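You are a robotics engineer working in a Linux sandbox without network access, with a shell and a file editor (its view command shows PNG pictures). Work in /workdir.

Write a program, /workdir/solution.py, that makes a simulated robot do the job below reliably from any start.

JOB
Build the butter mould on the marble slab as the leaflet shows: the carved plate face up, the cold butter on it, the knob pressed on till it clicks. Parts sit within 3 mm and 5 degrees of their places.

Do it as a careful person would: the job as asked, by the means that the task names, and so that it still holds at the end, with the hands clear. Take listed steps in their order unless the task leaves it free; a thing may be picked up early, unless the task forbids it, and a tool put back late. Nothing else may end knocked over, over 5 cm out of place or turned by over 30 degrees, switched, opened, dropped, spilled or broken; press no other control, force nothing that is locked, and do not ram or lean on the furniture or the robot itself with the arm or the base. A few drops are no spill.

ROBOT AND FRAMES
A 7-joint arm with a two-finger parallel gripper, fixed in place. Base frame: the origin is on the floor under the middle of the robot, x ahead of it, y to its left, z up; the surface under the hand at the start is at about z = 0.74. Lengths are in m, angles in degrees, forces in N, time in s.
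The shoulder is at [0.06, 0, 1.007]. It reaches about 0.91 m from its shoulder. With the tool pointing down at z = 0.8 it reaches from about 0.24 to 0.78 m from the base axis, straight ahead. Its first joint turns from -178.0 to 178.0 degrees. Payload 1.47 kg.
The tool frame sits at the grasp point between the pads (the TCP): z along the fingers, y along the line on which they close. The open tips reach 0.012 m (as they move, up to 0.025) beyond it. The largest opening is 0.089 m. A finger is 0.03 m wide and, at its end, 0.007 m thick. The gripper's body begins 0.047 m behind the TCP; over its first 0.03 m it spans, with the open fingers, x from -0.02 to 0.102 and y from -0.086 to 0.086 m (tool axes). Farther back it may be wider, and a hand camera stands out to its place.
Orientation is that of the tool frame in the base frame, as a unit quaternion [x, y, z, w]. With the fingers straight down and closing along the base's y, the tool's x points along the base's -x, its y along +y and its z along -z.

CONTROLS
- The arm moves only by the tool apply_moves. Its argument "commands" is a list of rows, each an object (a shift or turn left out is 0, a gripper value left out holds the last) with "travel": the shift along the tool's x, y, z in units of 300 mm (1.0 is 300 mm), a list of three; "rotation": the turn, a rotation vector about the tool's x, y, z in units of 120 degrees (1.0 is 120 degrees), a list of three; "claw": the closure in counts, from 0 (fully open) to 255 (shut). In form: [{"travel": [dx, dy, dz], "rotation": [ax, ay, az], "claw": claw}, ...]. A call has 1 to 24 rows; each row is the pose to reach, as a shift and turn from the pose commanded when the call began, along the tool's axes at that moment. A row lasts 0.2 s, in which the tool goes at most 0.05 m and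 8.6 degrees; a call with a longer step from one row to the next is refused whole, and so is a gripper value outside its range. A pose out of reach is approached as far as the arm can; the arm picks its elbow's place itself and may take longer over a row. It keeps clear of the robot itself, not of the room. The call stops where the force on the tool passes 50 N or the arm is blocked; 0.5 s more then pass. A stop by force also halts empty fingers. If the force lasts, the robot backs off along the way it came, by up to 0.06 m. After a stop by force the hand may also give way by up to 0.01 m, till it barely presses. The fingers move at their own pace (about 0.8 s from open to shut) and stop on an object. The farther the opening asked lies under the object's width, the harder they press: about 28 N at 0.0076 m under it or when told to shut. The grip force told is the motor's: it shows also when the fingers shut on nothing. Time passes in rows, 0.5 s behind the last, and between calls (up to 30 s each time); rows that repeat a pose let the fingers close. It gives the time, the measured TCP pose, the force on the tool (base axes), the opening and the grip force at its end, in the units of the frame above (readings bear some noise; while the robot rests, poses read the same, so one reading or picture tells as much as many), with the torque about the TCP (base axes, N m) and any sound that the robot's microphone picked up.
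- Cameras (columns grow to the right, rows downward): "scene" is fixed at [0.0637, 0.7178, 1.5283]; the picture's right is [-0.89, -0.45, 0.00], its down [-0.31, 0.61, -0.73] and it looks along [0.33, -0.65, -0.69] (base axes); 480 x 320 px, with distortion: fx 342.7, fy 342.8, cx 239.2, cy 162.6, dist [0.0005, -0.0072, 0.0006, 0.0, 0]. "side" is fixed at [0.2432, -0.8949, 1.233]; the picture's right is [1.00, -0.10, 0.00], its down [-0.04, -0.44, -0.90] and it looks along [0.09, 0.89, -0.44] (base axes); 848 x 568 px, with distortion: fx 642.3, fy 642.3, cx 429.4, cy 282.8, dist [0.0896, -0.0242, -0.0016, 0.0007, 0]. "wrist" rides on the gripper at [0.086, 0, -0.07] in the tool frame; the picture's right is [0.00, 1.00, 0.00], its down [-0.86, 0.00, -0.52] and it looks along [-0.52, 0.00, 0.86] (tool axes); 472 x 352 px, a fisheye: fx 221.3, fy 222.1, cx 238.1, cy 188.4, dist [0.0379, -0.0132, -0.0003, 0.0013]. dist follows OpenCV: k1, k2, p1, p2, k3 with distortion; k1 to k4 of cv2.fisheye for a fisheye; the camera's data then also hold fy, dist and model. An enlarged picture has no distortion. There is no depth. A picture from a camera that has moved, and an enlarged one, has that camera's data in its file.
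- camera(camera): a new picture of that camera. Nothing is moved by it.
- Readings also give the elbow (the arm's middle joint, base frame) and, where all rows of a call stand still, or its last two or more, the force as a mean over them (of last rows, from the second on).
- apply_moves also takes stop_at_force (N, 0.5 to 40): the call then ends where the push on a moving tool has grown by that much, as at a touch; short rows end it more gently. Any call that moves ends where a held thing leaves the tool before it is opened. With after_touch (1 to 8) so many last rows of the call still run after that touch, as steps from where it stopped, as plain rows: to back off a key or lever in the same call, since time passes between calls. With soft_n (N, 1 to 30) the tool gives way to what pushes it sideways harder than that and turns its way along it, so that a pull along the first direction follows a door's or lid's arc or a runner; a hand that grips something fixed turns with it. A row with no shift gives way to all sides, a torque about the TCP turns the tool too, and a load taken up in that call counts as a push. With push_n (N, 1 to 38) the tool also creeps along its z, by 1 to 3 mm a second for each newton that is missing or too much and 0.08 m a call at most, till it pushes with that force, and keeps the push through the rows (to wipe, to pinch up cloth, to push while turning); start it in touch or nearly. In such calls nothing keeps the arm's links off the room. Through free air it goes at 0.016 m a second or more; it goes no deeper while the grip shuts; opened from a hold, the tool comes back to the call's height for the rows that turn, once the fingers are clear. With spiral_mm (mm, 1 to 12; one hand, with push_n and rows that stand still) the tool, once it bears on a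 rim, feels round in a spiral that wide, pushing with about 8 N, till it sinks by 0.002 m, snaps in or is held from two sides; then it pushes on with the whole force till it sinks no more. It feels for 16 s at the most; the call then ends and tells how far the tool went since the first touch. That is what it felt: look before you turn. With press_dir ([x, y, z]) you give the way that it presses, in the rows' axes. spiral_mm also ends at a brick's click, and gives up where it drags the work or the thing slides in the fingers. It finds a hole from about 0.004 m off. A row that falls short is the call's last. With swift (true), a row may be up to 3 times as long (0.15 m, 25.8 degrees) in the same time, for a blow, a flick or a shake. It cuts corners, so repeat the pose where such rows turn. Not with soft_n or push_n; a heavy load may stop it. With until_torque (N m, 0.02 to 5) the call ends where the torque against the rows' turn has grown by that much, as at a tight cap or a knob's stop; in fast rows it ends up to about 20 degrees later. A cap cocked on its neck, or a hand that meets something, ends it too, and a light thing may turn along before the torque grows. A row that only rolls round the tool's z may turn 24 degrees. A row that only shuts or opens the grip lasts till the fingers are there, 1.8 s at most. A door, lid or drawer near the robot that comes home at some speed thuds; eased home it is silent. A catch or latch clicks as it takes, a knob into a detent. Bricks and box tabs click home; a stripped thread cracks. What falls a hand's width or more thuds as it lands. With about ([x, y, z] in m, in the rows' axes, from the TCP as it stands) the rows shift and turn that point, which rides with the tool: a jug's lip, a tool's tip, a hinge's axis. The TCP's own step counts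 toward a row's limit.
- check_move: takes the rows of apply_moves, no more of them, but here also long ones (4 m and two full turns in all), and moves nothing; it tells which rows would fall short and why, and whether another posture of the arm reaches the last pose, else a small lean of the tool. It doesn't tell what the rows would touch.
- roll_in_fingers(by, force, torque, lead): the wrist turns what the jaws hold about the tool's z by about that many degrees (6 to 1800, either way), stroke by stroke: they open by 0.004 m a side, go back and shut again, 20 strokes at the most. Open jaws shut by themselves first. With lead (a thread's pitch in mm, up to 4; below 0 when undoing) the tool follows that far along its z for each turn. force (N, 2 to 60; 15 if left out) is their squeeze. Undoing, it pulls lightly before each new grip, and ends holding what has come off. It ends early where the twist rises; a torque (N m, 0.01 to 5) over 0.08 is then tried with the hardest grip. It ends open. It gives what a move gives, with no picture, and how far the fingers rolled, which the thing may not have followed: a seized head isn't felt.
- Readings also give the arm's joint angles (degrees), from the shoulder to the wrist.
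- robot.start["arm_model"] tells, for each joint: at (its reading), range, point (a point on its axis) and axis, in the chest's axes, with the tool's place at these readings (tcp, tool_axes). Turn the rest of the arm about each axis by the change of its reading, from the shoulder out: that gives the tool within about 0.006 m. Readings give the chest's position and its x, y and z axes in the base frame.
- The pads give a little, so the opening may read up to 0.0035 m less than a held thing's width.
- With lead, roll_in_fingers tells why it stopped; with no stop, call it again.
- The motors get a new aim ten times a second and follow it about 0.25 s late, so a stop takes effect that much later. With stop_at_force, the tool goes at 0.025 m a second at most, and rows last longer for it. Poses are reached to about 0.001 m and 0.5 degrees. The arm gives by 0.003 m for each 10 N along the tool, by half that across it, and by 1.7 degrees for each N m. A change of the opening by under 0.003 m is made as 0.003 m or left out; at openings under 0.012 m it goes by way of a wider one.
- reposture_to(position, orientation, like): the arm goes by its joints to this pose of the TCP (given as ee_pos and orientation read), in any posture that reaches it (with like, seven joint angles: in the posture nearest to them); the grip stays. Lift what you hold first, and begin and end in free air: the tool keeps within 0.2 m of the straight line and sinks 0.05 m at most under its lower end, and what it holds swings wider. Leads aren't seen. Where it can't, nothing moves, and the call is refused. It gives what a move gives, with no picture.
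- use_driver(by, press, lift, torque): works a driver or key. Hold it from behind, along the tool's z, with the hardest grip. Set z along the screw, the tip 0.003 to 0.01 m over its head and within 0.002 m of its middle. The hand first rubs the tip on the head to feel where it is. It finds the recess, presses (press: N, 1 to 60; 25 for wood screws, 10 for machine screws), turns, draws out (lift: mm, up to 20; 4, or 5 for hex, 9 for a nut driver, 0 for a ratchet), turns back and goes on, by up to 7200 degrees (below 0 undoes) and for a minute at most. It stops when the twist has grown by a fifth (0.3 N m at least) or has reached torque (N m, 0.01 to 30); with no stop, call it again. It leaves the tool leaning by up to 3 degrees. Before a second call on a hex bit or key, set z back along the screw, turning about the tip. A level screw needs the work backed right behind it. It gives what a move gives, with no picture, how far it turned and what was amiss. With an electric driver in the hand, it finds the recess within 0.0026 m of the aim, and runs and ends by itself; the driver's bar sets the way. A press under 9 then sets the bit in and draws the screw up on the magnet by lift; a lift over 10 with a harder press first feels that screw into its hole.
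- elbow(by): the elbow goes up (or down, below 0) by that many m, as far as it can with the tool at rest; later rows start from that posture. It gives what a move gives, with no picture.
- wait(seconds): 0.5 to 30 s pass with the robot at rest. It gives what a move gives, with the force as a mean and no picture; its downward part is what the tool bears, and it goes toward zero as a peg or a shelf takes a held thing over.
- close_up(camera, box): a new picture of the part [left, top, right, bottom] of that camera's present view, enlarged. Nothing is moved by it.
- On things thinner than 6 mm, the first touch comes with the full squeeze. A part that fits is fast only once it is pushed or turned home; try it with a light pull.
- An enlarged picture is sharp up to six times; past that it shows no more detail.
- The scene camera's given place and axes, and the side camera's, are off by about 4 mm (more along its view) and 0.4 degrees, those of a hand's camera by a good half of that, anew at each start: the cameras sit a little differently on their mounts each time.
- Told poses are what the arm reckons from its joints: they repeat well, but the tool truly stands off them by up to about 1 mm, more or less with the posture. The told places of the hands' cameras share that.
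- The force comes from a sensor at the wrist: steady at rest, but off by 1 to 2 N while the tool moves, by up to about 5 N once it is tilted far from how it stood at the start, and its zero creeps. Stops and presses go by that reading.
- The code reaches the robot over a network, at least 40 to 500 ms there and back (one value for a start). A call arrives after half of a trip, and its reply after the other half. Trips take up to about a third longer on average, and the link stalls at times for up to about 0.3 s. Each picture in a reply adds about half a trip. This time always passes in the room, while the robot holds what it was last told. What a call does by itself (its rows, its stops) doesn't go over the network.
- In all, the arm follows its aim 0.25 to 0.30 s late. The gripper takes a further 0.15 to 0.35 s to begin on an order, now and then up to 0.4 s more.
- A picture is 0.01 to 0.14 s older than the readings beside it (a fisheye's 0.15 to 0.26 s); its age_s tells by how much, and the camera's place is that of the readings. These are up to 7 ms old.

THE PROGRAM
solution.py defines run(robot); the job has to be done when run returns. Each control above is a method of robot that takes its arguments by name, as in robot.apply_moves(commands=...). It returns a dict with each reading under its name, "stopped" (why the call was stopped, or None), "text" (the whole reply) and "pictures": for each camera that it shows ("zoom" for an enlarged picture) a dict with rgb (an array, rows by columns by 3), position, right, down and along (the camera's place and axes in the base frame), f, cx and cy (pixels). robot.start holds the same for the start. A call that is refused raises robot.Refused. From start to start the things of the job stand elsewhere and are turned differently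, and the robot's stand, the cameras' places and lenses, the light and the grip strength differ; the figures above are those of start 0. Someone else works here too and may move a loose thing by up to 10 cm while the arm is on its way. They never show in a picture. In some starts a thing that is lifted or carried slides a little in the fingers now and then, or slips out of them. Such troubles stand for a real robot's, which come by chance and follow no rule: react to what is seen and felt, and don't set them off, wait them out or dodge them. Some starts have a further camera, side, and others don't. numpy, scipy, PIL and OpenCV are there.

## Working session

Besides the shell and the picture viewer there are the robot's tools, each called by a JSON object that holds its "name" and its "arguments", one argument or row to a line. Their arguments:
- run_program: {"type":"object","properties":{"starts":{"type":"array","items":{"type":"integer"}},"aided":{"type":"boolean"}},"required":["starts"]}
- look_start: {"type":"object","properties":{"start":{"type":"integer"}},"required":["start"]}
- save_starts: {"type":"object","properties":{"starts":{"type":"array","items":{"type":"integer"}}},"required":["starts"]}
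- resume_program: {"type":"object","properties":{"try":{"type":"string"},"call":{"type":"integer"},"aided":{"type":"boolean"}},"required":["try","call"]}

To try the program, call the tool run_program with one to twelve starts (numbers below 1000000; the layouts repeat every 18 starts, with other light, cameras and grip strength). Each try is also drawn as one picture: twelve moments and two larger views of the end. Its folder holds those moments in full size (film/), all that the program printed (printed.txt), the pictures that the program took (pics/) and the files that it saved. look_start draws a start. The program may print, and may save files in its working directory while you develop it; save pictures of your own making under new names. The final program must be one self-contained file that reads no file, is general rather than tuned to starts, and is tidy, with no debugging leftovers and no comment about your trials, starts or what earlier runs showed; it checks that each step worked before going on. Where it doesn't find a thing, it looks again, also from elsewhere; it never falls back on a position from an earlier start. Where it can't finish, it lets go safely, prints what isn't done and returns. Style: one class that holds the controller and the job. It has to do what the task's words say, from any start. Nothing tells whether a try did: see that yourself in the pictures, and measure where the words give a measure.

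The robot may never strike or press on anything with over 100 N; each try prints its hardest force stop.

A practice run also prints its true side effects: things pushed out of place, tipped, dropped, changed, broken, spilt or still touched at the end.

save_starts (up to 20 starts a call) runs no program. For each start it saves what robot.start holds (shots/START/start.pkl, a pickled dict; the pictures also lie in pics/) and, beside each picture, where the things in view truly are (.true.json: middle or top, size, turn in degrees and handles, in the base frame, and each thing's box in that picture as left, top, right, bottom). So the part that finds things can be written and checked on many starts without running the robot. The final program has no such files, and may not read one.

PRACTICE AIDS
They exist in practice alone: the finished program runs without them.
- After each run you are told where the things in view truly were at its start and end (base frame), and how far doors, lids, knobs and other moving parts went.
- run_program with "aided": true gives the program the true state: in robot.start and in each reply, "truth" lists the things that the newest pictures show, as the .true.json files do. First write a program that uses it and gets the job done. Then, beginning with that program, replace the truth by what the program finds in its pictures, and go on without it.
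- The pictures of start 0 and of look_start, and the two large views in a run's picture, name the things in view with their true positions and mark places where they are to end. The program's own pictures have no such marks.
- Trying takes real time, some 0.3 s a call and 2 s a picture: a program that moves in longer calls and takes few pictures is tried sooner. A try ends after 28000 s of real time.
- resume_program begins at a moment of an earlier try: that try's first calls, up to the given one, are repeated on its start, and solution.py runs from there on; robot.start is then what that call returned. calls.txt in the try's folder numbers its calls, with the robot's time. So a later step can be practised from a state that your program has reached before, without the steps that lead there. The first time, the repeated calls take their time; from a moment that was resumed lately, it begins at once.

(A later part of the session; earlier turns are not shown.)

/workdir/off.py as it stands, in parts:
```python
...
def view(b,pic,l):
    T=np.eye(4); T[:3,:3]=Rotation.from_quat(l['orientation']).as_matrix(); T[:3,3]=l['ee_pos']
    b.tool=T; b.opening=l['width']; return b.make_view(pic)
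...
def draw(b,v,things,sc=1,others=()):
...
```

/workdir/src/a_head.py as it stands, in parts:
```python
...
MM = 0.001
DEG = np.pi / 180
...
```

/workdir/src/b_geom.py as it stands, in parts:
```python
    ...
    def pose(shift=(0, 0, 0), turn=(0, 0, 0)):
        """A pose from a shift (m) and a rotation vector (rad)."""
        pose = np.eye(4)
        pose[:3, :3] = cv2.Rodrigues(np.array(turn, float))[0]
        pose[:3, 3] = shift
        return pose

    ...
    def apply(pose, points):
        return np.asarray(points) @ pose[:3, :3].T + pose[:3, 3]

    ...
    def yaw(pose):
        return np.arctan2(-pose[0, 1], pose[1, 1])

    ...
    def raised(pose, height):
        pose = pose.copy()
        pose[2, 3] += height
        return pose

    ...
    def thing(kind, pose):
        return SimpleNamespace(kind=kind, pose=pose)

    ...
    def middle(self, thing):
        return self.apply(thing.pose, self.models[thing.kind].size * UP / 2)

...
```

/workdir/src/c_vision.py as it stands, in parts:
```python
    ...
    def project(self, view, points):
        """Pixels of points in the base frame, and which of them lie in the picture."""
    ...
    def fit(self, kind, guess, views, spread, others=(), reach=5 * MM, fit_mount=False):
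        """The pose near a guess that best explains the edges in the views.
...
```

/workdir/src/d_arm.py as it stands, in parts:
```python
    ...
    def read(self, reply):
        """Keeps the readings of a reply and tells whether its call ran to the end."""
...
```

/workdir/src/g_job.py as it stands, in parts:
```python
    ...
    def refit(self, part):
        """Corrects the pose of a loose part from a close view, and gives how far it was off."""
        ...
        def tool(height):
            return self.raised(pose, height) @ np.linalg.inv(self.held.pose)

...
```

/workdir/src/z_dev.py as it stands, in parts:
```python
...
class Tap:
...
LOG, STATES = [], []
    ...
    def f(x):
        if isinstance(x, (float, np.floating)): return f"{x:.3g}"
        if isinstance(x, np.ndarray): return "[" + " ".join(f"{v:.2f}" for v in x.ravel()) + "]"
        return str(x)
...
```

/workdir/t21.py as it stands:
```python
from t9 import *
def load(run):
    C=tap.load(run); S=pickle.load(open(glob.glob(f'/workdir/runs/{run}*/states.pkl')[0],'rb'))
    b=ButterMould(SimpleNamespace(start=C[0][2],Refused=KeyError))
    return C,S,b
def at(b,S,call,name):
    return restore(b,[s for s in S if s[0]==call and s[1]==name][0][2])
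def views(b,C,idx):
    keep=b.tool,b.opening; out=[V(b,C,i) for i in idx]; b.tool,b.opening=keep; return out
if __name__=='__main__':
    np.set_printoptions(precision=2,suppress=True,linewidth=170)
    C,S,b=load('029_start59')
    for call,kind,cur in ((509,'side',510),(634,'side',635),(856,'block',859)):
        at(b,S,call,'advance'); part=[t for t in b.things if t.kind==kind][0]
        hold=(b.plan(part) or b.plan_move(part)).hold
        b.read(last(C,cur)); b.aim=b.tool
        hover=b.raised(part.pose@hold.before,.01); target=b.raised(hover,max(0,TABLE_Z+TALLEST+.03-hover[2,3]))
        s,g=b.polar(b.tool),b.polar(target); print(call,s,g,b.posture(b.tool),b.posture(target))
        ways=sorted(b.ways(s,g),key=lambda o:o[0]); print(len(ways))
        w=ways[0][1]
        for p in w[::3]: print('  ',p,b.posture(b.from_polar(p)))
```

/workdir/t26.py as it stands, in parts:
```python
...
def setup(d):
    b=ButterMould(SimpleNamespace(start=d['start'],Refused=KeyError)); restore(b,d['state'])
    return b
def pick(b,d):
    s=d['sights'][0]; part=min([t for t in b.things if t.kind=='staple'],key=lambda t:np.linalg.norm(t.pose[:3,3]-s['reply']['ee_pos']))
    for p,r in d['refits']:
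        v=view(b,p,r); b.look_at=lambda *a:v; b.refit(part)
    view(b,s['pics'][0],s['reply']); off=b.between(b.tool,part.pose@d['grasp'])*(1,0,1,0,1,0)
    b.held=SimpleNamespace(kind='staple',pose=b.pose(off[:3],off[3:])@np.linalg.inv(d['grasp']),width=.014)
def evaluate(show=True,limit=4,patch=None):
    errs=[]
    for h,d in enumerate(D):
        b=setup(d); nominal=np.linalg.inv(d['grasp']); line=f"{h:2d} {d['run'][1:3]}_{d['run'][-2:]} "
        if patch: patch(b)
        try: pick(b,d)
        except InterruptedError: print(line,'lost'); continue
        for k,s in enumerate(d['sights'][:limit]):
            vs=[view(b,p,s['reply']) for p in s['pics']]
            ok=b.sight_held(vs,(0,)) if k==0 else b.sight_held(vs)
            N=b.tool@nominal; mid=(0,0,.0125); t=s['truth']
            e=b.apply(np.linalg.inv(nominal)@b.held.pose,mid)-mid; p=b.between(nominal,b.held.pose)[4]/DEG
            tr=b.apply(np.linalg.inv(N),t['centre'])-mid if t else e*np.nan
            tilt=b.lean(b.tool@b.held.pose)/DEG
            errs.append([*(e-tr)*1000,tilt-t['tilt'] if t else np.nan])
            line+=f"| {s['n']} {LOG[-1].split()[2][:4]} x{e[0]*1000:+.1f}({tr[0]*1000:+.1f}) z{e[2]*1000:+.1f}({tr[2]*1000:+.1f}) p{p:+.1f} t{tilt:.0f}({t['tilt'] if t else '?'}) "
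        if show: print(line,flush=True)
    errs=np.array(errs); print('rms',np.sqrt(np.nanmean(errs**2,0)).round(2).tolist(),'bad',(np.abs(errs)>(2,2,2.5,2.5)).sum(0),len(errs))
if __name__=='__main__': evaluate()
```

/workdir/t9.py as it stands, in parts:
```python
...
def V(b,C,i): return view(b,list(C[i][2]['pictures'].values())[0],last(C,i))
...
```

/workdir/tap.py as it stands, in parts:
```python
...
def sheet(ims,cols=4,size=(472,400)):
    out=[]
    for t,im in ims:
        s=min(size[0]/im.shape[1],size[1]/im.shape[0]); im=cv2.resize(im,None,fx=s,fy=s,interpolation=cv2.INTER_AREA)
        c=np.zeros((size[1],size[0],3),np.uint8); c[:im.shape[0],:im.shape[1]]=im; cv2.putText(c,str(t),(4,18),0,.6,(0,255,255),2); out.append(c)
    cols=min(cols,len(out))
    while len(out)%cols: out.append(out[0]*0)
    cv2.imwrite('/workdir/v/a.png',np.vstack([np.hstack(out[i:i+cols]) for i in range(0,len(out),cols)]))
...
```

```bash
cd /workdir && python3 - <<'E'
s=open('/workdir/t26.py').read()
s=s.replace("tr=b.apply(np.linalg.inv(N),t['centre'])-mid","tr=b.apply(np.linalg.inv(N),t['centre']+shift)-mid")
s=s.replace("        if patch: patch(b)\n","        if patch: patch(b)\n        slab=[t for t in d['start']['truth'] if 'marble' in t['name']][0]; shift=(b.mould.pose[:3,3]-slab['centre'])*(1,1,0)\n        if h in (2,4,6): continue\n")
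s=s.replace("            errs.append(","            if k: errs.append(")
open('/workdir/t26.py','w').write(s)
E
cat > t28.py <<'E'
from t26 import *
import types
def variant(sx,sp,reach,slides,bonus=0.03,swing=(-8,-4,4,8),sy=1.5,sz=3):
    def sight_held(self,views,sl=None):
        kind,in_hand='staple',self.held.pose
        axes=np.abs(in_hand[:3,:3].T); spread=np.r_[axes@(sx,sy,sz),axes@(0.5,sp,0.8)]
        part=self.thing(kind,self.tool@in_hand)
        guesses=[self.raised(part.pose,-s*MM) for s in (sl or slides)]
        fits=[self.fit(kind,g,views,spread,[self.mould],reach*MM) for g in guesses]
        fitted=max(fits,key=lambda f:f.support+bonus*(f is fits[0]))
        self.log('held',fitted.support)
        self.held.pose=np.linalg.inv(self.tool)@fitted.pose; return True
    def patch(b): b.sight_held=types.MethodType(sight_held,b)
    return patch
if __name__=='__main__':
    evaluate(limit=3,patch=variant(.2,1,2,(0,3,6,9,12,15,18)))
E
OMP_NUM_THREADS=1 python3 t28.py
```

```text
 0 29_54 | 295 0.85 x-1.0(-0.5) z+0.9(+1.5) p+0.4 t1(0) | 300 0.89 x-1.0(-0.3) z+1.1(+1.2) p+0.4 t1(1) 
 1 29_54 | 321 0.84 x+0.3(-0.1) z+1.0(+1.4) p-0.5 t1(1) | 326 0.81 x+0.3(-0.2) z+1.0(+0.6) p-0.5 t1(1) 
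 3 29_57 | 334 0.82 x-1.8(-0.9) z+1.5(+1.5) p+0.5 t0(0) | 339 0.81 x-1.8(-1.2) z+1.6(+2.2) p+0.4 t1(1) | 345 0.88 x-1.8(-1.8) z+1.7(+2.2) p+0.4 t1(1) 
 5 29_58 | 259 0.85 x+0.8(+0.4) z+0.4(+1.6) p-0.7 t5(5) | 263 0.90 x+0.8(+0.5) z+1.0(+0.8) p-0.6 t0(1) 
 7 29_58 | 430 0.87 x+0.3(-0.1) z-0.7(-0.3) p+0.1 t0(0) | 434 0.88 x+0.3(+0.4) z-2.6(-2.8) p+0.2 t1(1) 
 8 29_59 | 815 0.87 x-0.5(-0.1) z+0.7(+1.6) p+0.2 t5(6) | 821 0.80 x-0.5(+0.5) z+1.3(+1.2) p-0.0 t1(1) 
 9 29_59 | 841 0.83 x+0.2(+0.3) z-0.0(+0.7) p-0.4 t1(0) | 846 0.89 x+0.2(+0.2) z+0.1(+0.4) p-0.4 t2(1) | 852 0.88 x+0.2(+0.3) z+0.1(+0.3) p-0.4 t3(3) 
10 29_60 | 186 0.83 x+0.6(+0.8) z+0.3(+1.2) p-0.6 t2(2) | 190 0.88 x+0.6(+1.0) z+0.6(+1.0) p-0.6 t2(2) 
11 29_60 | 211 0.85 x-0.4(+0.3) z+1.0(+1.7) p+0.5 t2(2) | 216 0.83 x-0.5(+1.5) z-0.5(-2.5) p+0.7 t0(1) | 221 0.77 x-0.5(+1.4) z-0.8(-2.9) p+0.7 t2(1) 
12 30_59 | 193 0.85 x-0.2(+0.2) z-0.5(+0.5) p+0.0 t5(6) | 199 0.79 x-0.2(+2.0) z+0.6(+0.0) p-0.1 t0(1) 
13 30_59 | 218 0.83 x-0.2(+0.4) z-0.7(+0.1) p+0.2 t0(1) | 223 0.85 x-0.2(+0.7) z-1.1(-0.6) p+0.3 t2(2) | 228 0.87 x-0.2(-0.2) z-1.2(-0.9) p+0.5 t5(5) 
14 30_59 | 305 0.85 x-0.1(-0.6) z-0.6(+0.2) p+0.5 t0(1) | 309 0.87 x-0.2(-1.7) z+0.6(-0.0) p+0.4 t1(1) | 314 0.88 x-0.2(-1.1) z+0.5(-0.6) p+0.3 t5(5) 
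15 30_61 | 242 0.84 x+0.6(+1.0) z-2.2(-1.0) p-2.0 t2(2) | 247 0.67 x+0.6(+2.9) z-0.8(-1.7) p-2.1 t2(2) 
16 30_61 | 272 0.76 x-1.7(-1.9) z+1.8(+2.3) p+1.1 t6(6) | 277 0.85 x-1.6(-0.9) z+2.9(+1.9) p+1.1 t1(1) 
17 30_62 | 294 0.84 x+0.7(+0.8) z-1.2(-0.3) p-1.6 t0(1) | 299 0.89 x+0.7(+1.6) z-1.3(-0.7) p-1.7 t1(1) 
18 30_62 | 318 0.86 x+0.3(+0.4) z-0.5(-0.8) p-1.1 t0(0) | 323 0.85 x+0.3(+1.3) z+0.3(-0.6) p-1.1 t0(0) 
19 30_63 | 218 0.86 x-0.7(-1.2) z-1.0(+0.0) p+0.5 t2(1) | 223 0.90 x-0.7(-2.4) z-0.2(-0.4) p+0.5 t0(1) 
20 30_63 | 243 0.85 x+0.0(-0.4) z-0.1(+0.4) p+0.2 t2(2) | 249 0.84 x+0.0(-1.8) z-1.6(-0.3) p+0.2 t1(1) 
21 30_64 | 193 0.84 x+0.4(+0.9) z-1.5(-1.0) p-3.7 t2(1) | 198 0.91 x+0.4(-0.2) z-2.7(-1.6) p-3.7 t2(2) 
22 30_64 | 219 0.86 x+0.0(+0.2) z-1.2(-0.6) p-2.9 t3(2) | 224 0.90 x-0.0(-0.4) z-2.0(-1.0) p-3.0 t2(2) 
23 30_65 | 197 0.85 x+0.0(-0.1) z-0.5(-0.8) p-0.2 t0(0) | 202 0.88 x+0.1(+0.3) z-0.7(-0.4) p-0.4 t1(1) | 207 0.84 x+0.1(+0.3) z-0.6(-0.1) p-0.5 t4(5) 
24 30_65 | 232 0.81 x+1.1(+0.8) z-1.0(-0.3) p+3.3 t0(1) | 237 0.85 x+1.2(+0.3) z-0.5(-0.4) p+3.2 t0(1) 
25 30_66 | 194 0.85 x+0.9(+0.0) z-0.7(+0.2) p-0.5 t1(0) | 199 0.89 x+0.9(+0.6) z-0.4(+0.1) p-0.4 t0(0) 
26 30_66 | 218 0.84 x-0.3(-0.3) z-0.1(+0.3) p-0.3 t2(2) | 223 0.86 x-0.3(+1.4) z+0.5(+0.3) p-0.3 t0(0) 
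27 30_67 | 220 0.86 x-0.2(+0.4) z-1.3(-0.3) p+0.0 t1(2) | 225 0.88 x-0.2(-0.7) z-1.0(-0.6) p+0.1 t1(1) 
28 30_67 | 244 0.84 x-0.0(-0.3) z-1.2(-0.4) p+0.7 t2(1) | 249 0.87 x-0.0(-0.9) z-0.5(-0.3) p+0.7 t1(1) | 255 0.87 x-0.1(-1.5) z+0.5(+0.2) p+0.9 t2(1) 
29 30_67 | 335 0.85 x+0.4(+0.2) z-0.6(+0.3) p-0.8 t0(1) | 340 0.86 x+0.4(+0.8) z-0.5(-0.3) p-0.9 t0(1) 
30 30_68 | 330 0.85 x+0.6(-0.7) z-0.4(+0.6) p-0.5 t3(3) | 335 0.79 x+0.6(+0.9) z+0.1(+0.0) p-0.7 t0(0) 
31 30_68 | 397 0.81 x+0.2(+1.7) z-1.3(-0.6) p-2.1 t0(2) | 402 0.86 x+0.2(+0.3) z-1.2(-0.6) p-2.2 t1(2) 
32 30_69 | 297 0.82 x+0.3(+0.3) z-0.8(+0.3) p-0.2 t2(2) | 303 0.78 x+0.3(+1.0) z+0.1(+0.5) p-0.3 t0(0) 
33 30_69 | 365 0.84 x-0.1(+0.1) z-0.2(+0.2) p+0.6 t1(1) 
34 30_69 | 444 0.86 x-0.6(-0.5) z-0.1(+0.7) p+0.7 t1(0) | 448 0.83 x-0.6(-1.5) z-0.7(-1.8) p+0.6 t0(1) 
35 30_70 | 256 0.82 x+0.3(+0.2) z-0.7(+0.2) p+0.6 t6(7) | 261 0.88 x+0.3(-1.3) z+0.9(-0.1) p+0.8 t1(1) | 266 0.83 x+0.2(-0.6) z+0.5(+0.1) p+0.9 t1(1) 
36 30_70 | 290 0.85 x-0.0(+0.1) z+0.4(+0.8) p-0.0 t0(0) | 294 0.90 x-0.0(-1.1) z-0.3(+0.7) p+0.0 t1(1) 
37 30_71 | 235 0.83 x+0.0(+0.6) z-1.2(-0.4) p-2.0 t2(1) | 240 0.89 x+0.0(+0.3) z-1.2(-1.2) p-1.9 t1(1) 
38 30_71 | 259 0.86 x+0.2(-0.2) z-0.6(-0.3) p-1.3 t3(3) | 264 0.74 x+0.2(+2.4) z-0.3(-0.3) p-1.3 t1(1) | 269 0.80 x+0.2(+2.2) z+0.0(-0.7) p-1.4 t1(1) 
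39 30_71 | 342 0.86 x-0.0(-0.2) z-1.5(-0.3) p+0.9 t0(1) | 346 0.89 x-0.0(+0.1) z-1.2(-0.9) p+1.0 t1(1) 
rms [1.1, 0.68, 0.73, 0.49] bad [4 0 0 0] 45
```

```bash
cd /workdir && cat > t29.py <<'E'
from t28 import *
ims=[]
for h,k in ((38,1),(15,1),(11,1),(12,1),(34,1),(19,1)):
    d=D[h]; b=setup(d); pick(b,d); s=d['sights'][k]; vs=[view(b,p,s['reply']) for p in s['pics']]
    P=b.tool@b.held.pose; im=draw(b,vs[-1],[b.thing('staple',P)],2.4)
    u=b.project(vs[-1],b.apply(P,(0,0,.02)))[0]*2.4; x=int(u[0]); ims.append((h,im[:,max(0,x-150):x+150]))
    f=b.fit('staple',P,vs,(3,1.5,3,.5,.2,.8),[b.mould],3*MM); print(h,f.support,b.mmdeg(np.linalg.inv(P)@f.pose),im.shape)
tap.sheet(ims,cols=6,size=(300,1130))
E
OMP_NUM_THREADS=1 python3 t29.py
```

```text
38 0.7979181214642024 [ 1.2  0.   0.3  0.   0.  -0.1] (1133, 1133, 3)
15 0.856653971181432 [ 1.4  0.6 -0.  -0.   0.   0.2] (1133, 1133, 3)
11 0.8240433337226015 [-0.1 -0.2 -1.8  0.   0.   0. ] (1133, 1133, 3)
12 0.8650598277816647 [ 1.2  0.7  0.2 -0.  -0.   0.3] (1133, 1133, 3)
34 0.8272798533455862 [-0.2  0.1 -0.9 -0.  -0.   0.1] (1133, 1133, 3)
19 0.9101232715279143 [-0.4  1.7  0.1 -0.   0.  -0.1] (1133, 1133, 3)
```

View /workdir/v/a.png

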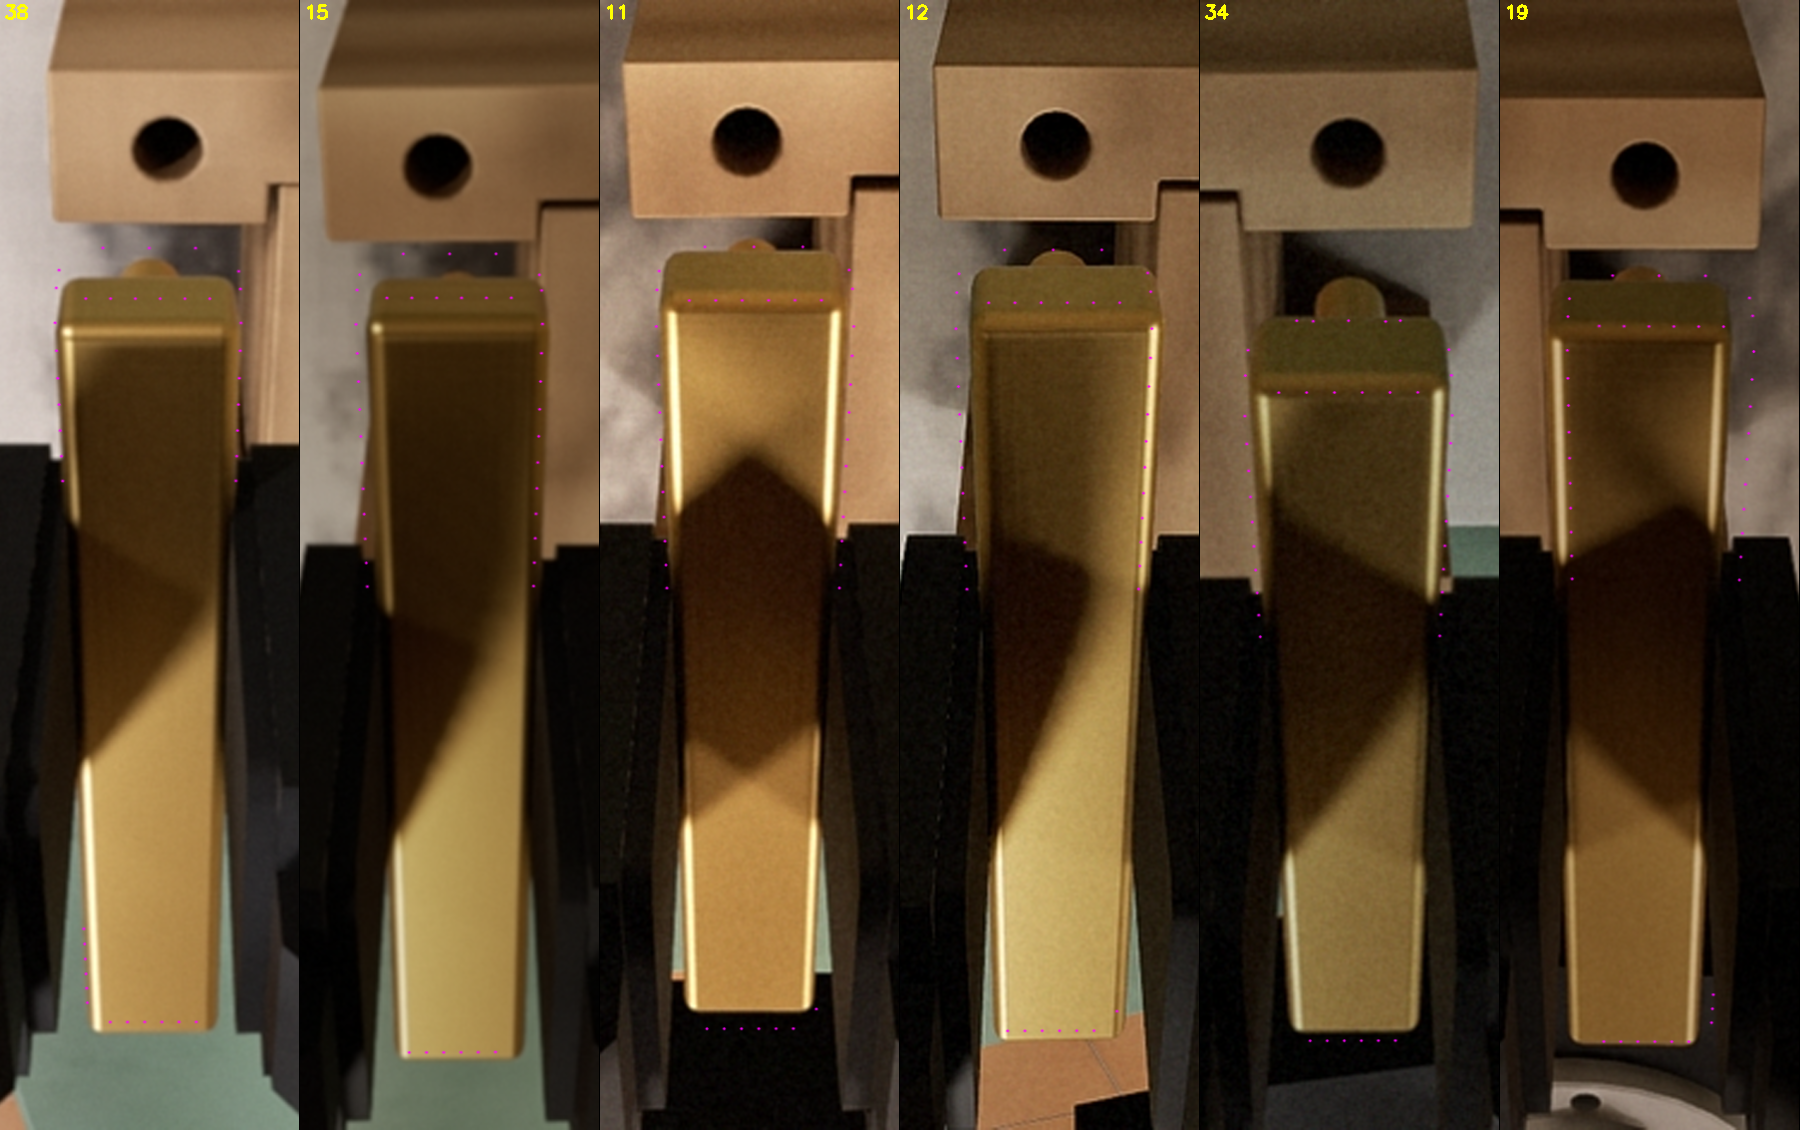

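```bash
cd /workdir && cat > t29.py <<'E'
from t28 import *
ims=[]
for h in (38,15,12):
    d=D[h]; b=setup(d); s=d['sights'][0]
    part=min([t for t in b.things if t.kind=='staple'],key=lambda t:np.linalg.norm(t.pose[:3,3]-s['reply']['ee_pos']))
    for p,r in d['refits']:
        v=view(b,p,r); b.look_at=lambda *a:v; b.refit(part); print(h,LOG[-1],part.pose[:3,3]*1000)
    im=draw(b,v,[part],2.4); x=int(b.project(v,b.middle(part))[0][0]*2.4); ims.append((h,im[:,max(0,x-150):x+150]))
    v=view(b,s['pics'][0],s['reply']); im=draw(b,v,[part],6); x,y=(b.project(v,b.middle(part))[0]*6).astype(int); ims.append((h,im[y-600:y+530,max(0,x-150):x+150]))
tap.sheet(ims,cols=6,size=(300,1130))
E
OMP_NUM_THREADS=1 python3 t29.py
```

```text
38    0 refit staple 0.921 [-1.39 0.25 -0.01 -0.00 -0.01 0.16] [ 498.8 -445.1  740. ]
38    0 refit staple 0.897 [-0.20 0.29 -0.09 -0.00 -0.00 -0.00] [ 498.8 -445.4  739.9]
15    0 refit staple 0.872 [-1.07 0.01 -0.04 0.02 0.01 -0.14] [ 270.2 -190.7  740. ]
15    0 refit staple 0.895 [0.10 -0.18 -0.13 -0.00 0.01 0.01] [ 270.3 -190.6  739.9]
12    0 refit staple 0.934 [-1.08 0.48 -0.13 0.69 0.76 0.16] [ 472.3 -490.5  743.2]
12    0 refit staple 0.94 [0.70 -0.09 -0.05 1.35 -0.65 -0.02] [ 472.3 -489.8  743. ]
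```

View /workdir/v/a.png

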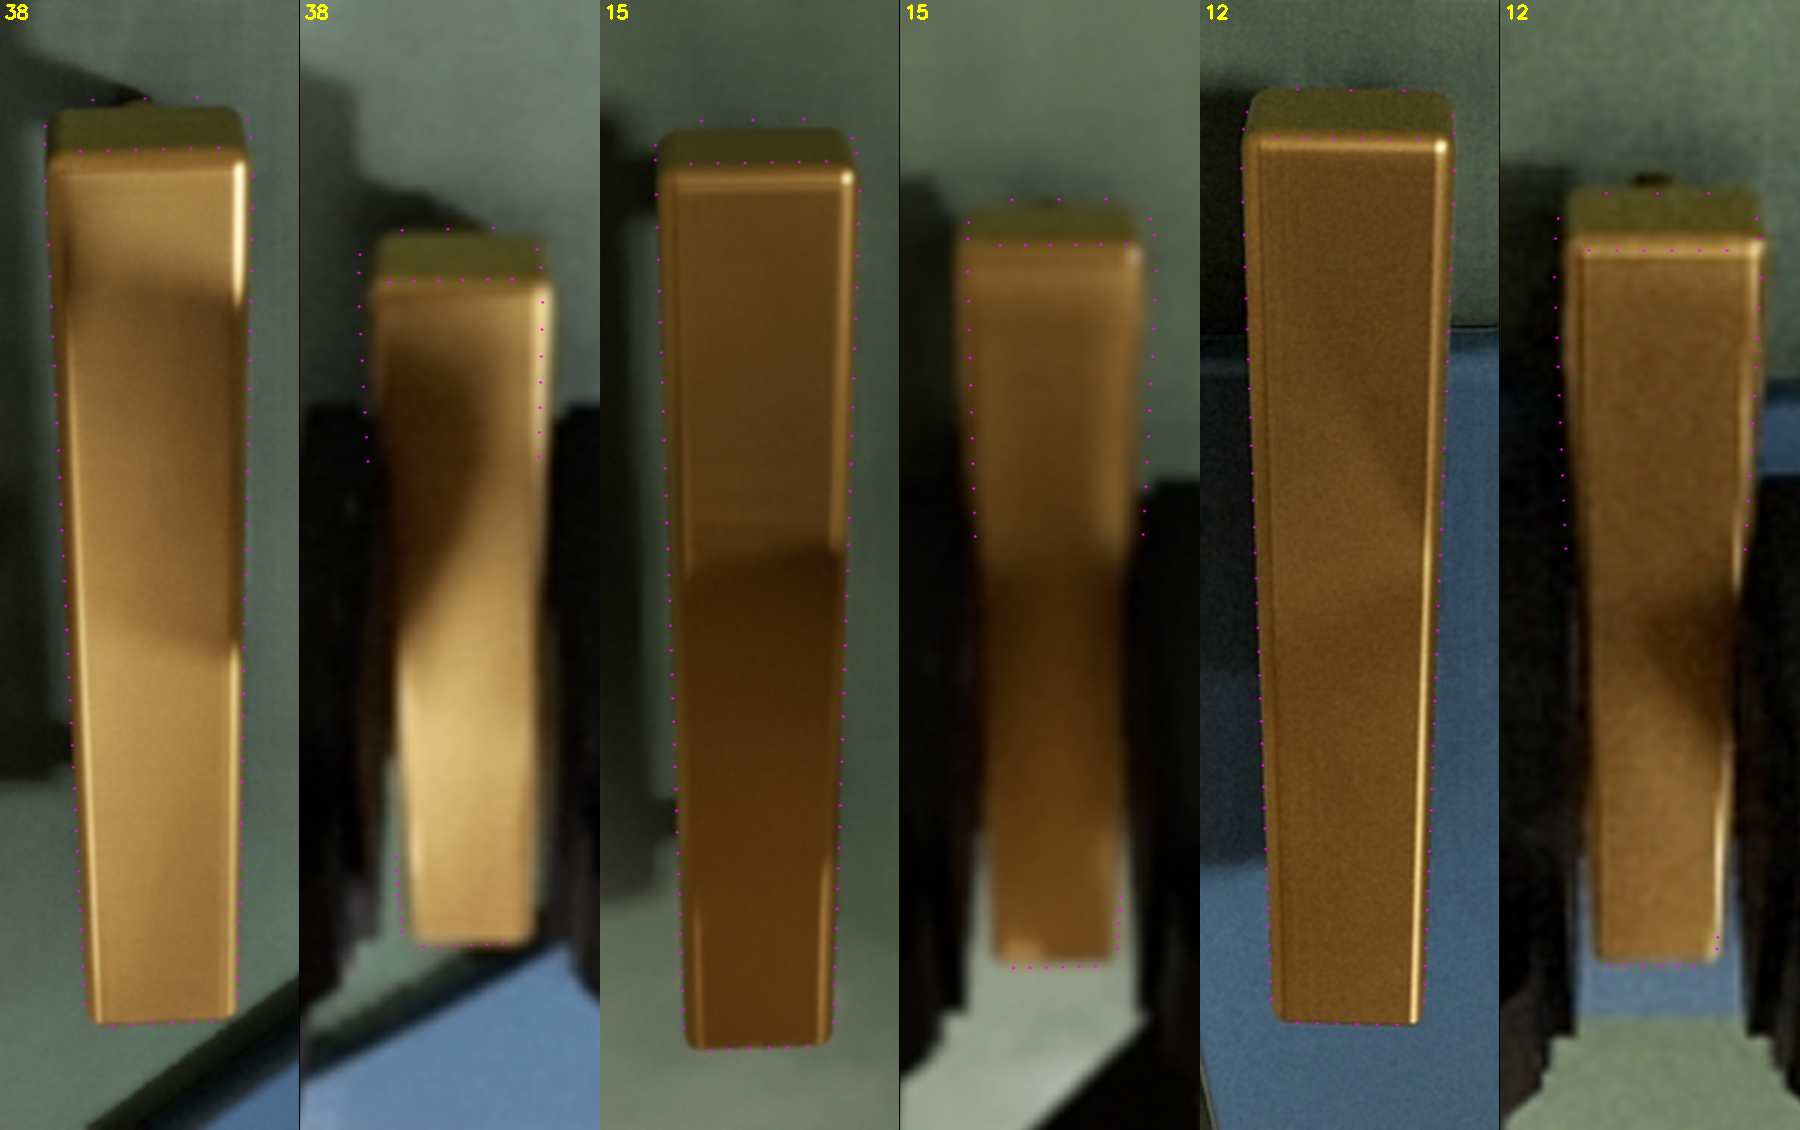

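```bash
cd /workdir && cat > t29.py <<'E'
from t28 import *
ims=[]
for h in (38,15,12):
    d=D[h]; b=setup(d); pick(b,d)
    for s in d['sights'][:2]:
        v=view(b,s['pics'][0],s['reply']); im=draw(b,v,[b.thing('staple',b.tool@b.held.pose)],6)
        for y in range(0,im.shape[0],60): cv2.line(im,(1200,y),(1300,y),(0,255,0),1)
        ims.append((h,im[600:1730,1230:1630])); print(h,s['reply'],b.mmdeg(np.linalg.inv(b.tool)@v.told),s['pics'][0].get('age_s'))
tap.sheet(ims,cols=6,size=(330,940))
E
OMP_NUM_THREADS=1 python3 t29.py
```

```text
38 {'orientation': [0.952, -0.305, 0.003, 0.029], 'ee_pos': [0.5071, -0.4504, 0.7781], 'width': 0.0141} [ 86.2   0.8 -70.3 -24.5 -24.4  87.6] 0.242
38 {'orientation': [0.755, 0.655, 0.004, -0.002], 'ee_pos': [0.3494, 0.0549, 0.893], 'width': 0.0141} [ 84.4  -0.3 -70.6 -24.4 -24.3  87.5] 0.24
15 {'orientation': [0.854, -0.519, 0.006, 0.026], 'ee_pos': [0.2702, -0.1902, 0.7787], 'width': 0.014} [ 86.6  -0.5 -70.5 -24.3 -24.4  87.5] 0.222
15 {'orientation': [0.822, 0.57, 0.002, -0.002], 'ee_pos': [0.3638, 0.1249, 0.8953], 'width': 0.014} [ 85.2   0.5 -70.3 -24.5 -24.3  87.6] 0.251
12 {'orientation': [0.735, -0.677, -0.018, -0.044], 'ee_pos': [0.4711, -0.4929, 0.78], 'width': 0.0141} [ 86.3   0.6 -70.6 -24.4 -24.2  87.7] 0.231
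12 {'orientation': [0.984, -0.176, -0.003, 0.0], 'ee_pos': [0.5758, 0.075, 0.8936], 'width': 0.0141} [ 84.9   1.1 -70.5 -24.4 -24.4  87.7] 0.215
```

View /workdir/v/a.png

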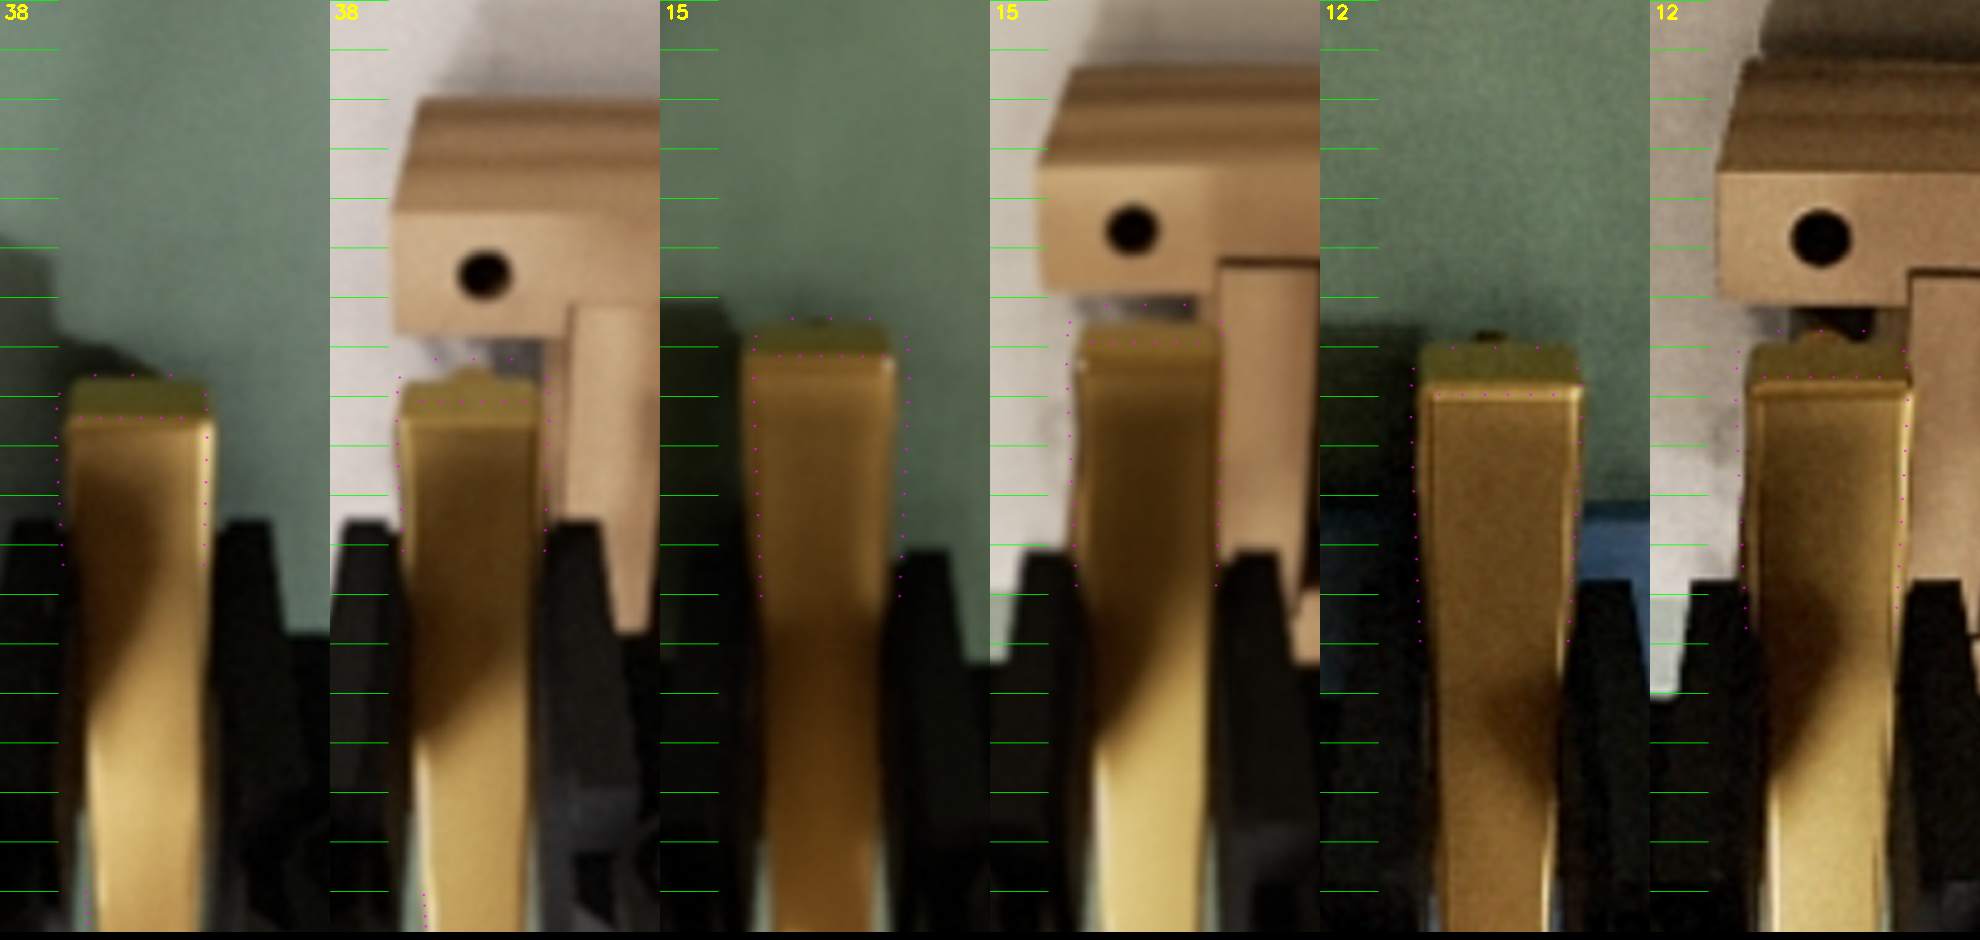

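```bash
cd /workdir && cat > t30.py <<'E'
from t21 import *
np.set_printoptions(precision=2,suppress=True,linewidth=170)
for run in ('030_start71','030_start61','030_start63'):
    C,S,b=load(run); rows=[]
    for i,(n,k,r) in enumerate(C):
        if n=='camera':
            v=V(b,C,i); M=np.linalg.inv(b.tool)@v.told
            rows.append((i,b.tool.copy(),M,v.told))
    print(run,list(C[rows[0][0]][2].keys()))
    A=np.vstack([np.hstack([T[:3,:3],np.eye(3)]) for _,T,M,t in rows]); y=np.concatenate([t[:3,3]-T[:3,3] for _,T,M,t in rows])
    x=np.linalg.lstsq(A,y,rcond=None)[0]; res=(y-A@x).reshape(-1,3)*1000
    print(x*1000,res.std(0), np.std([M[:3,3] for _,T,M,t in rows],0)*1000)
    if run.endswith('71'):
        for (i,T,M,t),r in zip(rows,res): print(i,C[i-1][0],T[:3,3],round(b.yaw(T)/DEG),b.mmdeg(M),(t[:3,3]-b.apply(T,(.086,0,-.07)))*1000)
E
OMP_NUM_THREADS=1 python3 t30.py
```

```text
030_start71 ['stopped', 'text', 'taken', 'truth', 'pictures']
[ 85.62  -0.   -70.06   0.02  -0.95   0.4 ] [0.18 0.22 0.21] [0.7  0.56 0.24]
3 reposture_to [ 0.32 -0.51  1.06] -146 [ 84.93   0.53 -70.43 -24.38 -24.43  87.58] [-0.65 -1.07  0.2 ]
5 apply_moves [ 0.47 -0.4   1.06] -128 [ 85.13   0.34 -70.75 -24.39 -24.36  87.53] [-0.34 -1.    0.55]
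7 apply_moves [ 0.58 -0.25  1.06] -108 [ 84.75   0.34 -71.05 -24.3  -24.26  87.53] [-0.13 -1.47  0.77]
9 apply_moves [ 0.63 -0.06  1.06] -90 [ 84.32   0.09 -70.68 -24.36 -24.26  87.62] [ 0.1  -1.78  0.32]
11 apply_moves [0.62 0.13 1.06] -71 [ 84.21  -0.57 -70.91 -24.4  -24.24  87.64] [ 0.11 -2.01  0.52]
13 apply_moves [0.55 0.3  1.06] -51 [ 84.65  -0.57 -70.34 -24.47 -24.3   87.64] [ 0.42 -1.45  0.05]
16 elbow [0.42 0.44 1.06] -33 [ 85.12  -0.55 -71.25 -24.37 -24.34  87.57] [ 0.64 -1.07  1.04]
18 apply_moves [0.29 0.23 1.06] -33 [ 85.22  -0.65 -70.92 -24.44 -24.43  87.53] [ 0.44 -1.07  0.73]
20 apply_moves [0.38 0.09 1.06] -62 [ 85.02  -0.36 -70.84 -24.43 -24.32  87.56] [ 0.22 -1.16  0.62]
22 apply_moves [ 0.38 -0.07  1.06] -90 [ 84.81  -0.05 -70.6  -24.32 -24.41  87.51] [-0.04 -1.29  0.33]
24 apply_moves [ 0.31 -0.21  1.06] -117 [ 84.88   0.79 -70.32 -24.36 -24.39  87.56] [ 0.16 -1.39  0.09]
26 apply_moves [ 0.19 -0.3   1.06] -145 [ 85.17   0.86 -70.27 -24.37 -24.45  87.58] [-0.22 -1.2   0.09]
37 apply_moves [ 0.39 -0.16  0.98] 79 [ 86.35  -0.46 -70.35 -24.39 -24.37  87.52] [ 0.39 -0.43  0.36]
47 apply_moves [ 0.39 -0.17  0.76] 137 [ 86.18   0.95 -70.57 -24.27 -24.45  87.58] [-0.52 -0.81  0.57]
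50 apply_moves [0.43 0.03 0.82] 172 [ 85.52   1.3  -70.4  -24.31 -24.51  87.6 ] [-0.66 -1.22  0.4 ]
61 apply_moves [0.43 0.03 0.82] 172 [ 85.84   0.52 -70.35 -24.35 -24.42  87.52] [-0.23 -0.49  0.35]
64 apply_moves [ 0.44 -0.07  0.99] 95 [ 86.76   0.2  -70.76 -24.44 -24.39  87.64] [-0.14 -0.77  0.76]
74 apply_moves [0.43 0.03 0.79] 172 [ 85.91   0.88 -70.13 -24.47 -24.38  87.53] [-0.21 -0.86  0.13]
77 apply_moves [0.43 0.04 0.82] 172 [ 86.06   1.22 -70.09 -24.38 -24.37  87.53] [-0.11 -1.22  0.08]
88 apply_moves [0.43 0.04 0.82] 172 [ 85.93   0.79 -70.46 -24.39 -24.41  87.57] [-0.18 -0.77  0.46]
91 apply_moves [ 0.34 -0.28  0.98] 59 [ 86.34  -0.6  -70.35 -24.42 -24.47  87.47] [ 0.34 -0.6   0.35]
101 apply_moves [ 0.34 -0.42  0.79] 149 [ 86.46   1.06 -70.45 -24.36 -24.48  87.55] [-0.2  -1.16  0.41]
105 apply_moves [0.43 0.04 0.84] 172 [ 85.93   0.84 -70.53 -24.38 -24.43  87.52] [-0.19 -0.82  0.53]
111 apply_moves [0.43 0.03 0.86] 172 [ 85.73   0.87 -70.73 -24.35 -24.39  87.54] [-0.39 -0.82  0.73]
114 apply_moves [0.43 0.07 0.98] 116 [ 86.63   0.2  -70.43 -24.41 -24.38  87.48] [ 0.1  -0.65  0.43]
125 apply_moves [0.34 0.28 0.81] -103 [ 84.82   0.29 -70.46 -24.47 -24.36  87.59] [ 0.02 -1.22  0.45]
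129 apply_moves [ 0.42 -0.02  0.88] 172 [ 86.03   0.75 -70.54 -24.45 -24.4   87.49] [-0.08 -0.75  0.54]
130 camera [ 0.42 -0.02  0.88] 172 [ 86.05   0.85 -70.54 -24.45 -24.4   87.49] [-0.08 -0.85  0.54]
134 apply_moves [ 0.42 -0.    0.86] 172 [ 85.81   1.23 -70.54 -24.32 -24.41  87.53] [-0.37 -1.19  0.54]
135 camera [ 0.42 -0.    0.86] 172 [ 85.91   1.21 -70.64 -24.31 -24.4   87.53] [-0.27 -1.19  0.64]
138 apply_moves [0.42 0.   0.85] 172 [ 85.66   1.15 -70.91 -24.28 -24.4   87.55] [-0.52 -1.09  0.91]
139 camera [0.42 0.   0.85] 172 [ 85.66   1.15 -70.91 -24.28 -24.41  87.55] [-0.52 -1.09  0.91]
142 apply_moves [0.42 0.   0.85] 172 [ 85.64   0.74 -70.34 -24.35 -24.31  87.56] [-0.47 -0.68  0.33]
143 camera [0.42 0.   0.85] 172 [ 85.63   0.74 -69.94 -24.42 -24.38  87.55] [-0.47 -0.68 -0.07]
148 apply_moves [0.42 0.   0.88] 172 [ 85.66   0.84 -70.68 -24.29 -24.38  87.56] [-0.46 -0.78  0.68]
151 apply_moves [0.6  0.05 0.98] 106 [ 86.44   0.39 -70.73 -24.37 -24.49  87.44] [-0.25 -0.53  0.73]
163 apply_moves [0.72 0.26 0.81] -55 [ 84.99  -0.61 -70.25 -24.51 -24.36  87.61] [ 0.08 -1.18  0.24]
167 apply_moves [0.43 0.08 0.88] 172 [ 85.56   1.13 -70.17 -24.29 -24.39  87.7 ] [-0.59 -1.05  0.16]
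168 camera [0.43 0.08 0.88] 172 [ 85.46   1.14 -69.87 -24.31 -24.4   87.7 ] [-0.69 -1.05 -0.14]
174 apply_moves [0.43 0.07 0.88] 172 [ 85.84   0.61 -70.45 -24.34 -24.39  87.51] [-0.26 -0.58  0.45]
177 apply_moves [0.48 0.11 0.98] 119 [ 86.43   0.51 -70.6  -24.45 -24.43  87.49] [-0.24 -0.63  0.6 ]
187 apply_moves [0.44 0.37 0.81] 161 [ 86.07   0.76 -70.4  -24.43 -24.46  87.59] [-0.17 -0.75  0.4 ]
191 apply_moves [0.49 0.03 0.93] 82 [ 86.44  -0.56 -70.49 -24.39 -24.38  87.46] [ 0.5  -0.52  0.49]
198 apply_moves [0.49 0.03 0.88] 82 [ 86.28  -0.07 -70.34 -24.48 -24.42  87.59] [ 0.03 -0.29  0.33]
201 apply_moves [0.51 0.04 0.98] 108 [ 86.42   0.38 -70.4  -24.4  -24.41  87.55] [-0.23 -0.51  0.4 ]
211 apply_moves [0.54 0.24 0.81] 171 [ 86.08   0.75 -70.3  -24.38 -24.42  87.49] [-0.04 -0.75  0.3 ]
215 apply_moves [0.37 0.04 0.93] 82 [ 86.75  -0.27 -70.54 -24.46 -24.4   87.57] [ 0.17 -0.78  0.54]
222 apply_moves [0.37 0.04 0.88] 82 [ 86.67  -0.13 -70.53 -24.37 -24.4   87.56] [ 0.03 -0.69  0.53]
225 apply_moves [ 0.46 -0.3   0.98] 65 [ 86.28  -0.29 -70.51 -24.44 -24.46  87.44] [ 0.14 -0.38  0.51]
235 apply_moves [ 0.58 -0.46  0.78] 101 [ 86.83   0.25 -70.39 -24.46 -24.48  87.55] [-0.08 -0.84  0.43]
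239 apply_moves [0.5  0.02 0.89] 82 [ 86.51  -0.29 -70.32 -24.45 -24.39  87.49] [ 0.21 -0.54  0.33]
246 apply_moves [0.5  0.02 0.89] 81 [ 86.71  -0.22 -70.31 -24.46 -24.53  87.57] [ 0.11 -0.72  0.33]
249 apply_moves [ 0.42 -0.29  0.98] 63 [ 86.21  -0.39 -70.25 -24.47 -24.46  87.59] [ 0.25 -0.36  0.25]
259 apply_moves [ 0.51 -0.45  0.78] 144 [ 86.18   0.84 -70.26 -24.46 -24.41  87.57] [-0.34 -0.77  0.31]
263 apply_moves [0.35 0.05 0.89] -98 [ 84.39  -0.27 -70.57 -24.4  -24.32  87.55] [-0.5  -1.56  0.56]
268 apply_moves [0.35 0.05 0.87] -98 [ 84.79   0.25 -70.46 -24.35 -24.35  87.6 ] [ 0.07 -1.25  0.41]
272 apply_moves [0.35 0.05 0.87] -99 [ 84.78   0.15 -70.55 -24.38 -24.24  87.49] [-0.03 -1.27  0.46]
276 apply_moves [0.35 0.05 0.87] -99 [ 85.5   -0.15 -70.42 -24.46 -24.49  87.34] [-0.24 -0.56  0.26]
281 apply_moves [0.35 0.05 0.87] -99 [ 84.98   0.2  -70.95 -24.44 -24.42  87.51] [-0.01 -1.33  0.49]
285 apply_moves [0.35 0.05 0.88] -99 [ 85.09  -0.11 -70.54 -24.43 -24.39  87.5 ] [-0.27 -1.02  0.08]
289 apply_moves [0.35 0.05 0.88] -99 [ 85.07   0.23 -70.9  -24.43 -24.39  87.56] [ 0.04 -1.27  0.33]
293 apply_moves [0.35 0.05 0.88] -99 [ 84.62  -0.09 -70.83 -24.42 -24.33  87.52] [-0.33 -1.58  0.07]
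297 apply_moves [0.35 0.05 0.88] -99 [ 85.12  -0.05 -70.9  -24.41 -24.31  87.51] [-0.23 -1.18  0.37]
301 apply_moves [0.35 0.05 0.88] -99 [ 85.11   0.24 -70.57 -24.51 -24.36  87.63] [ 0.08 -1.08  0.07]
305 apply_moves [0.35 0.05 0.92] -99 [ 84.95   0.55 -70.89 -24.35 -24.44  87.58] [ 0.34 -1.42  0.28]
307 apply_moves [0.41 0.25 0.81] -60 [ 85.04  -0.47 -70.55 -24.43 -24.33  87.55] [ 0.15 -1.19  0.03]
317 apply_moves [0.29 0.09 0.96] -36 [ 85.06  -0.49 -70.41 -24.36 -24.41  87.52] [ 0.47 -0.95  0.41]
319 apply_moves [0.39 0.11 0.96] -125 [ 85.06   0.37 -70.43 -24.4  -24.32  87.57] [-0.23 -0.99  0.43]
321 apply_moves [0.4  0.01 0.96] 145 [ 86.28   0.64 -70.47 -24.34 -24.53  87.48] [-0.15 -0.69  0.47]
323 apply_moves [ 0.31 -0.01  0.96] 55 [ 86.6   -0.49 -70.79 -24.37 -24.47  87.56] [ 0.05 -0.77  0.8 ]
342 apply_moves [0.41 0.24 0.78] 120 [ 86.58   0.46 -70.45 -24.34 -24.44  87.64] [-0.11 -0.72  0.46]
345 apply_moves [0.35 0.05 0.89] 81 [ 86.52  -0.17 -70.48 -24.36 -24.57  87.48] [ 0.09 -0.54  0.49]
352 apply_moves [0.35 0.05 0.89] 81 [ 86.79  -0.29 -70.45 -24.45 -24.53  87.53] [ 0.17 -0.81  0.47]
355 apply_moves [ 0.49 -0.17  0.98] 81 [ 86.73  -0.05 -70.58 -24.37 -24.52  87.52] [-0.06 -0.73  0.58]
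365 apply_moves [ 0.58 -0.17  0.78] 104 [ 86.53   0.43 -70.72 -24.3  -24.44  87.5 ] [-0.29 -0.62  0.71]
369 apply_moves [0.43 0.03 0.89] 172 [ 85.9    0.96 -70.49 -24.33 -24.46  87.57] [-0.24 -0.93  0.49]
376 apply_moves [0.43 0.03 0.9 ] 172 [ 85.55   0.91 -70.41 -24.36 -24.35  87.58] [-0.57 -0.83  0.41]
379 apply_moves [ 0.44 -0.15  0.98] 82 [ 86.14  -0.11 -70.33 -24.37 -24.44  87.6 ] [ 0.09 -0.15  0.33]
389 apply_moves [ 0.48 -0.14  0.77] 120 [ 86.54   0.57 -70.55 -24.34 -24.53  87.47] [-0.22 -0.75  0.55]
392 apply_moves [0.43 0.03 0.91] 141 [ 86.28   0.74 -70.22 -24.38 -24.55  87.44] [-0.24 -0.75  0.22]
402 apply_moves [0.43 0.04 0.92] 142 [ 86.31   0.75 -70.63 -24.42 -24.42  87.49] [-0.22 -0.78  0.64]
030_start61 ['stopped', 'text', 'taken', 'truth', 'pictures']
[ 85.64   0.   -69.91   0.75  -0.6    0.53] [0.16 0.18 0.15] [0.68 0.62 0.16]
030_start63 ['stopped', 'text', 'taken', 'truth', 'pictures']
[ 85.66   0.02 -70.3    0.68   0.95   0.17] [0.15 0.2  0.17] [0.68 0.77 0.19]
```

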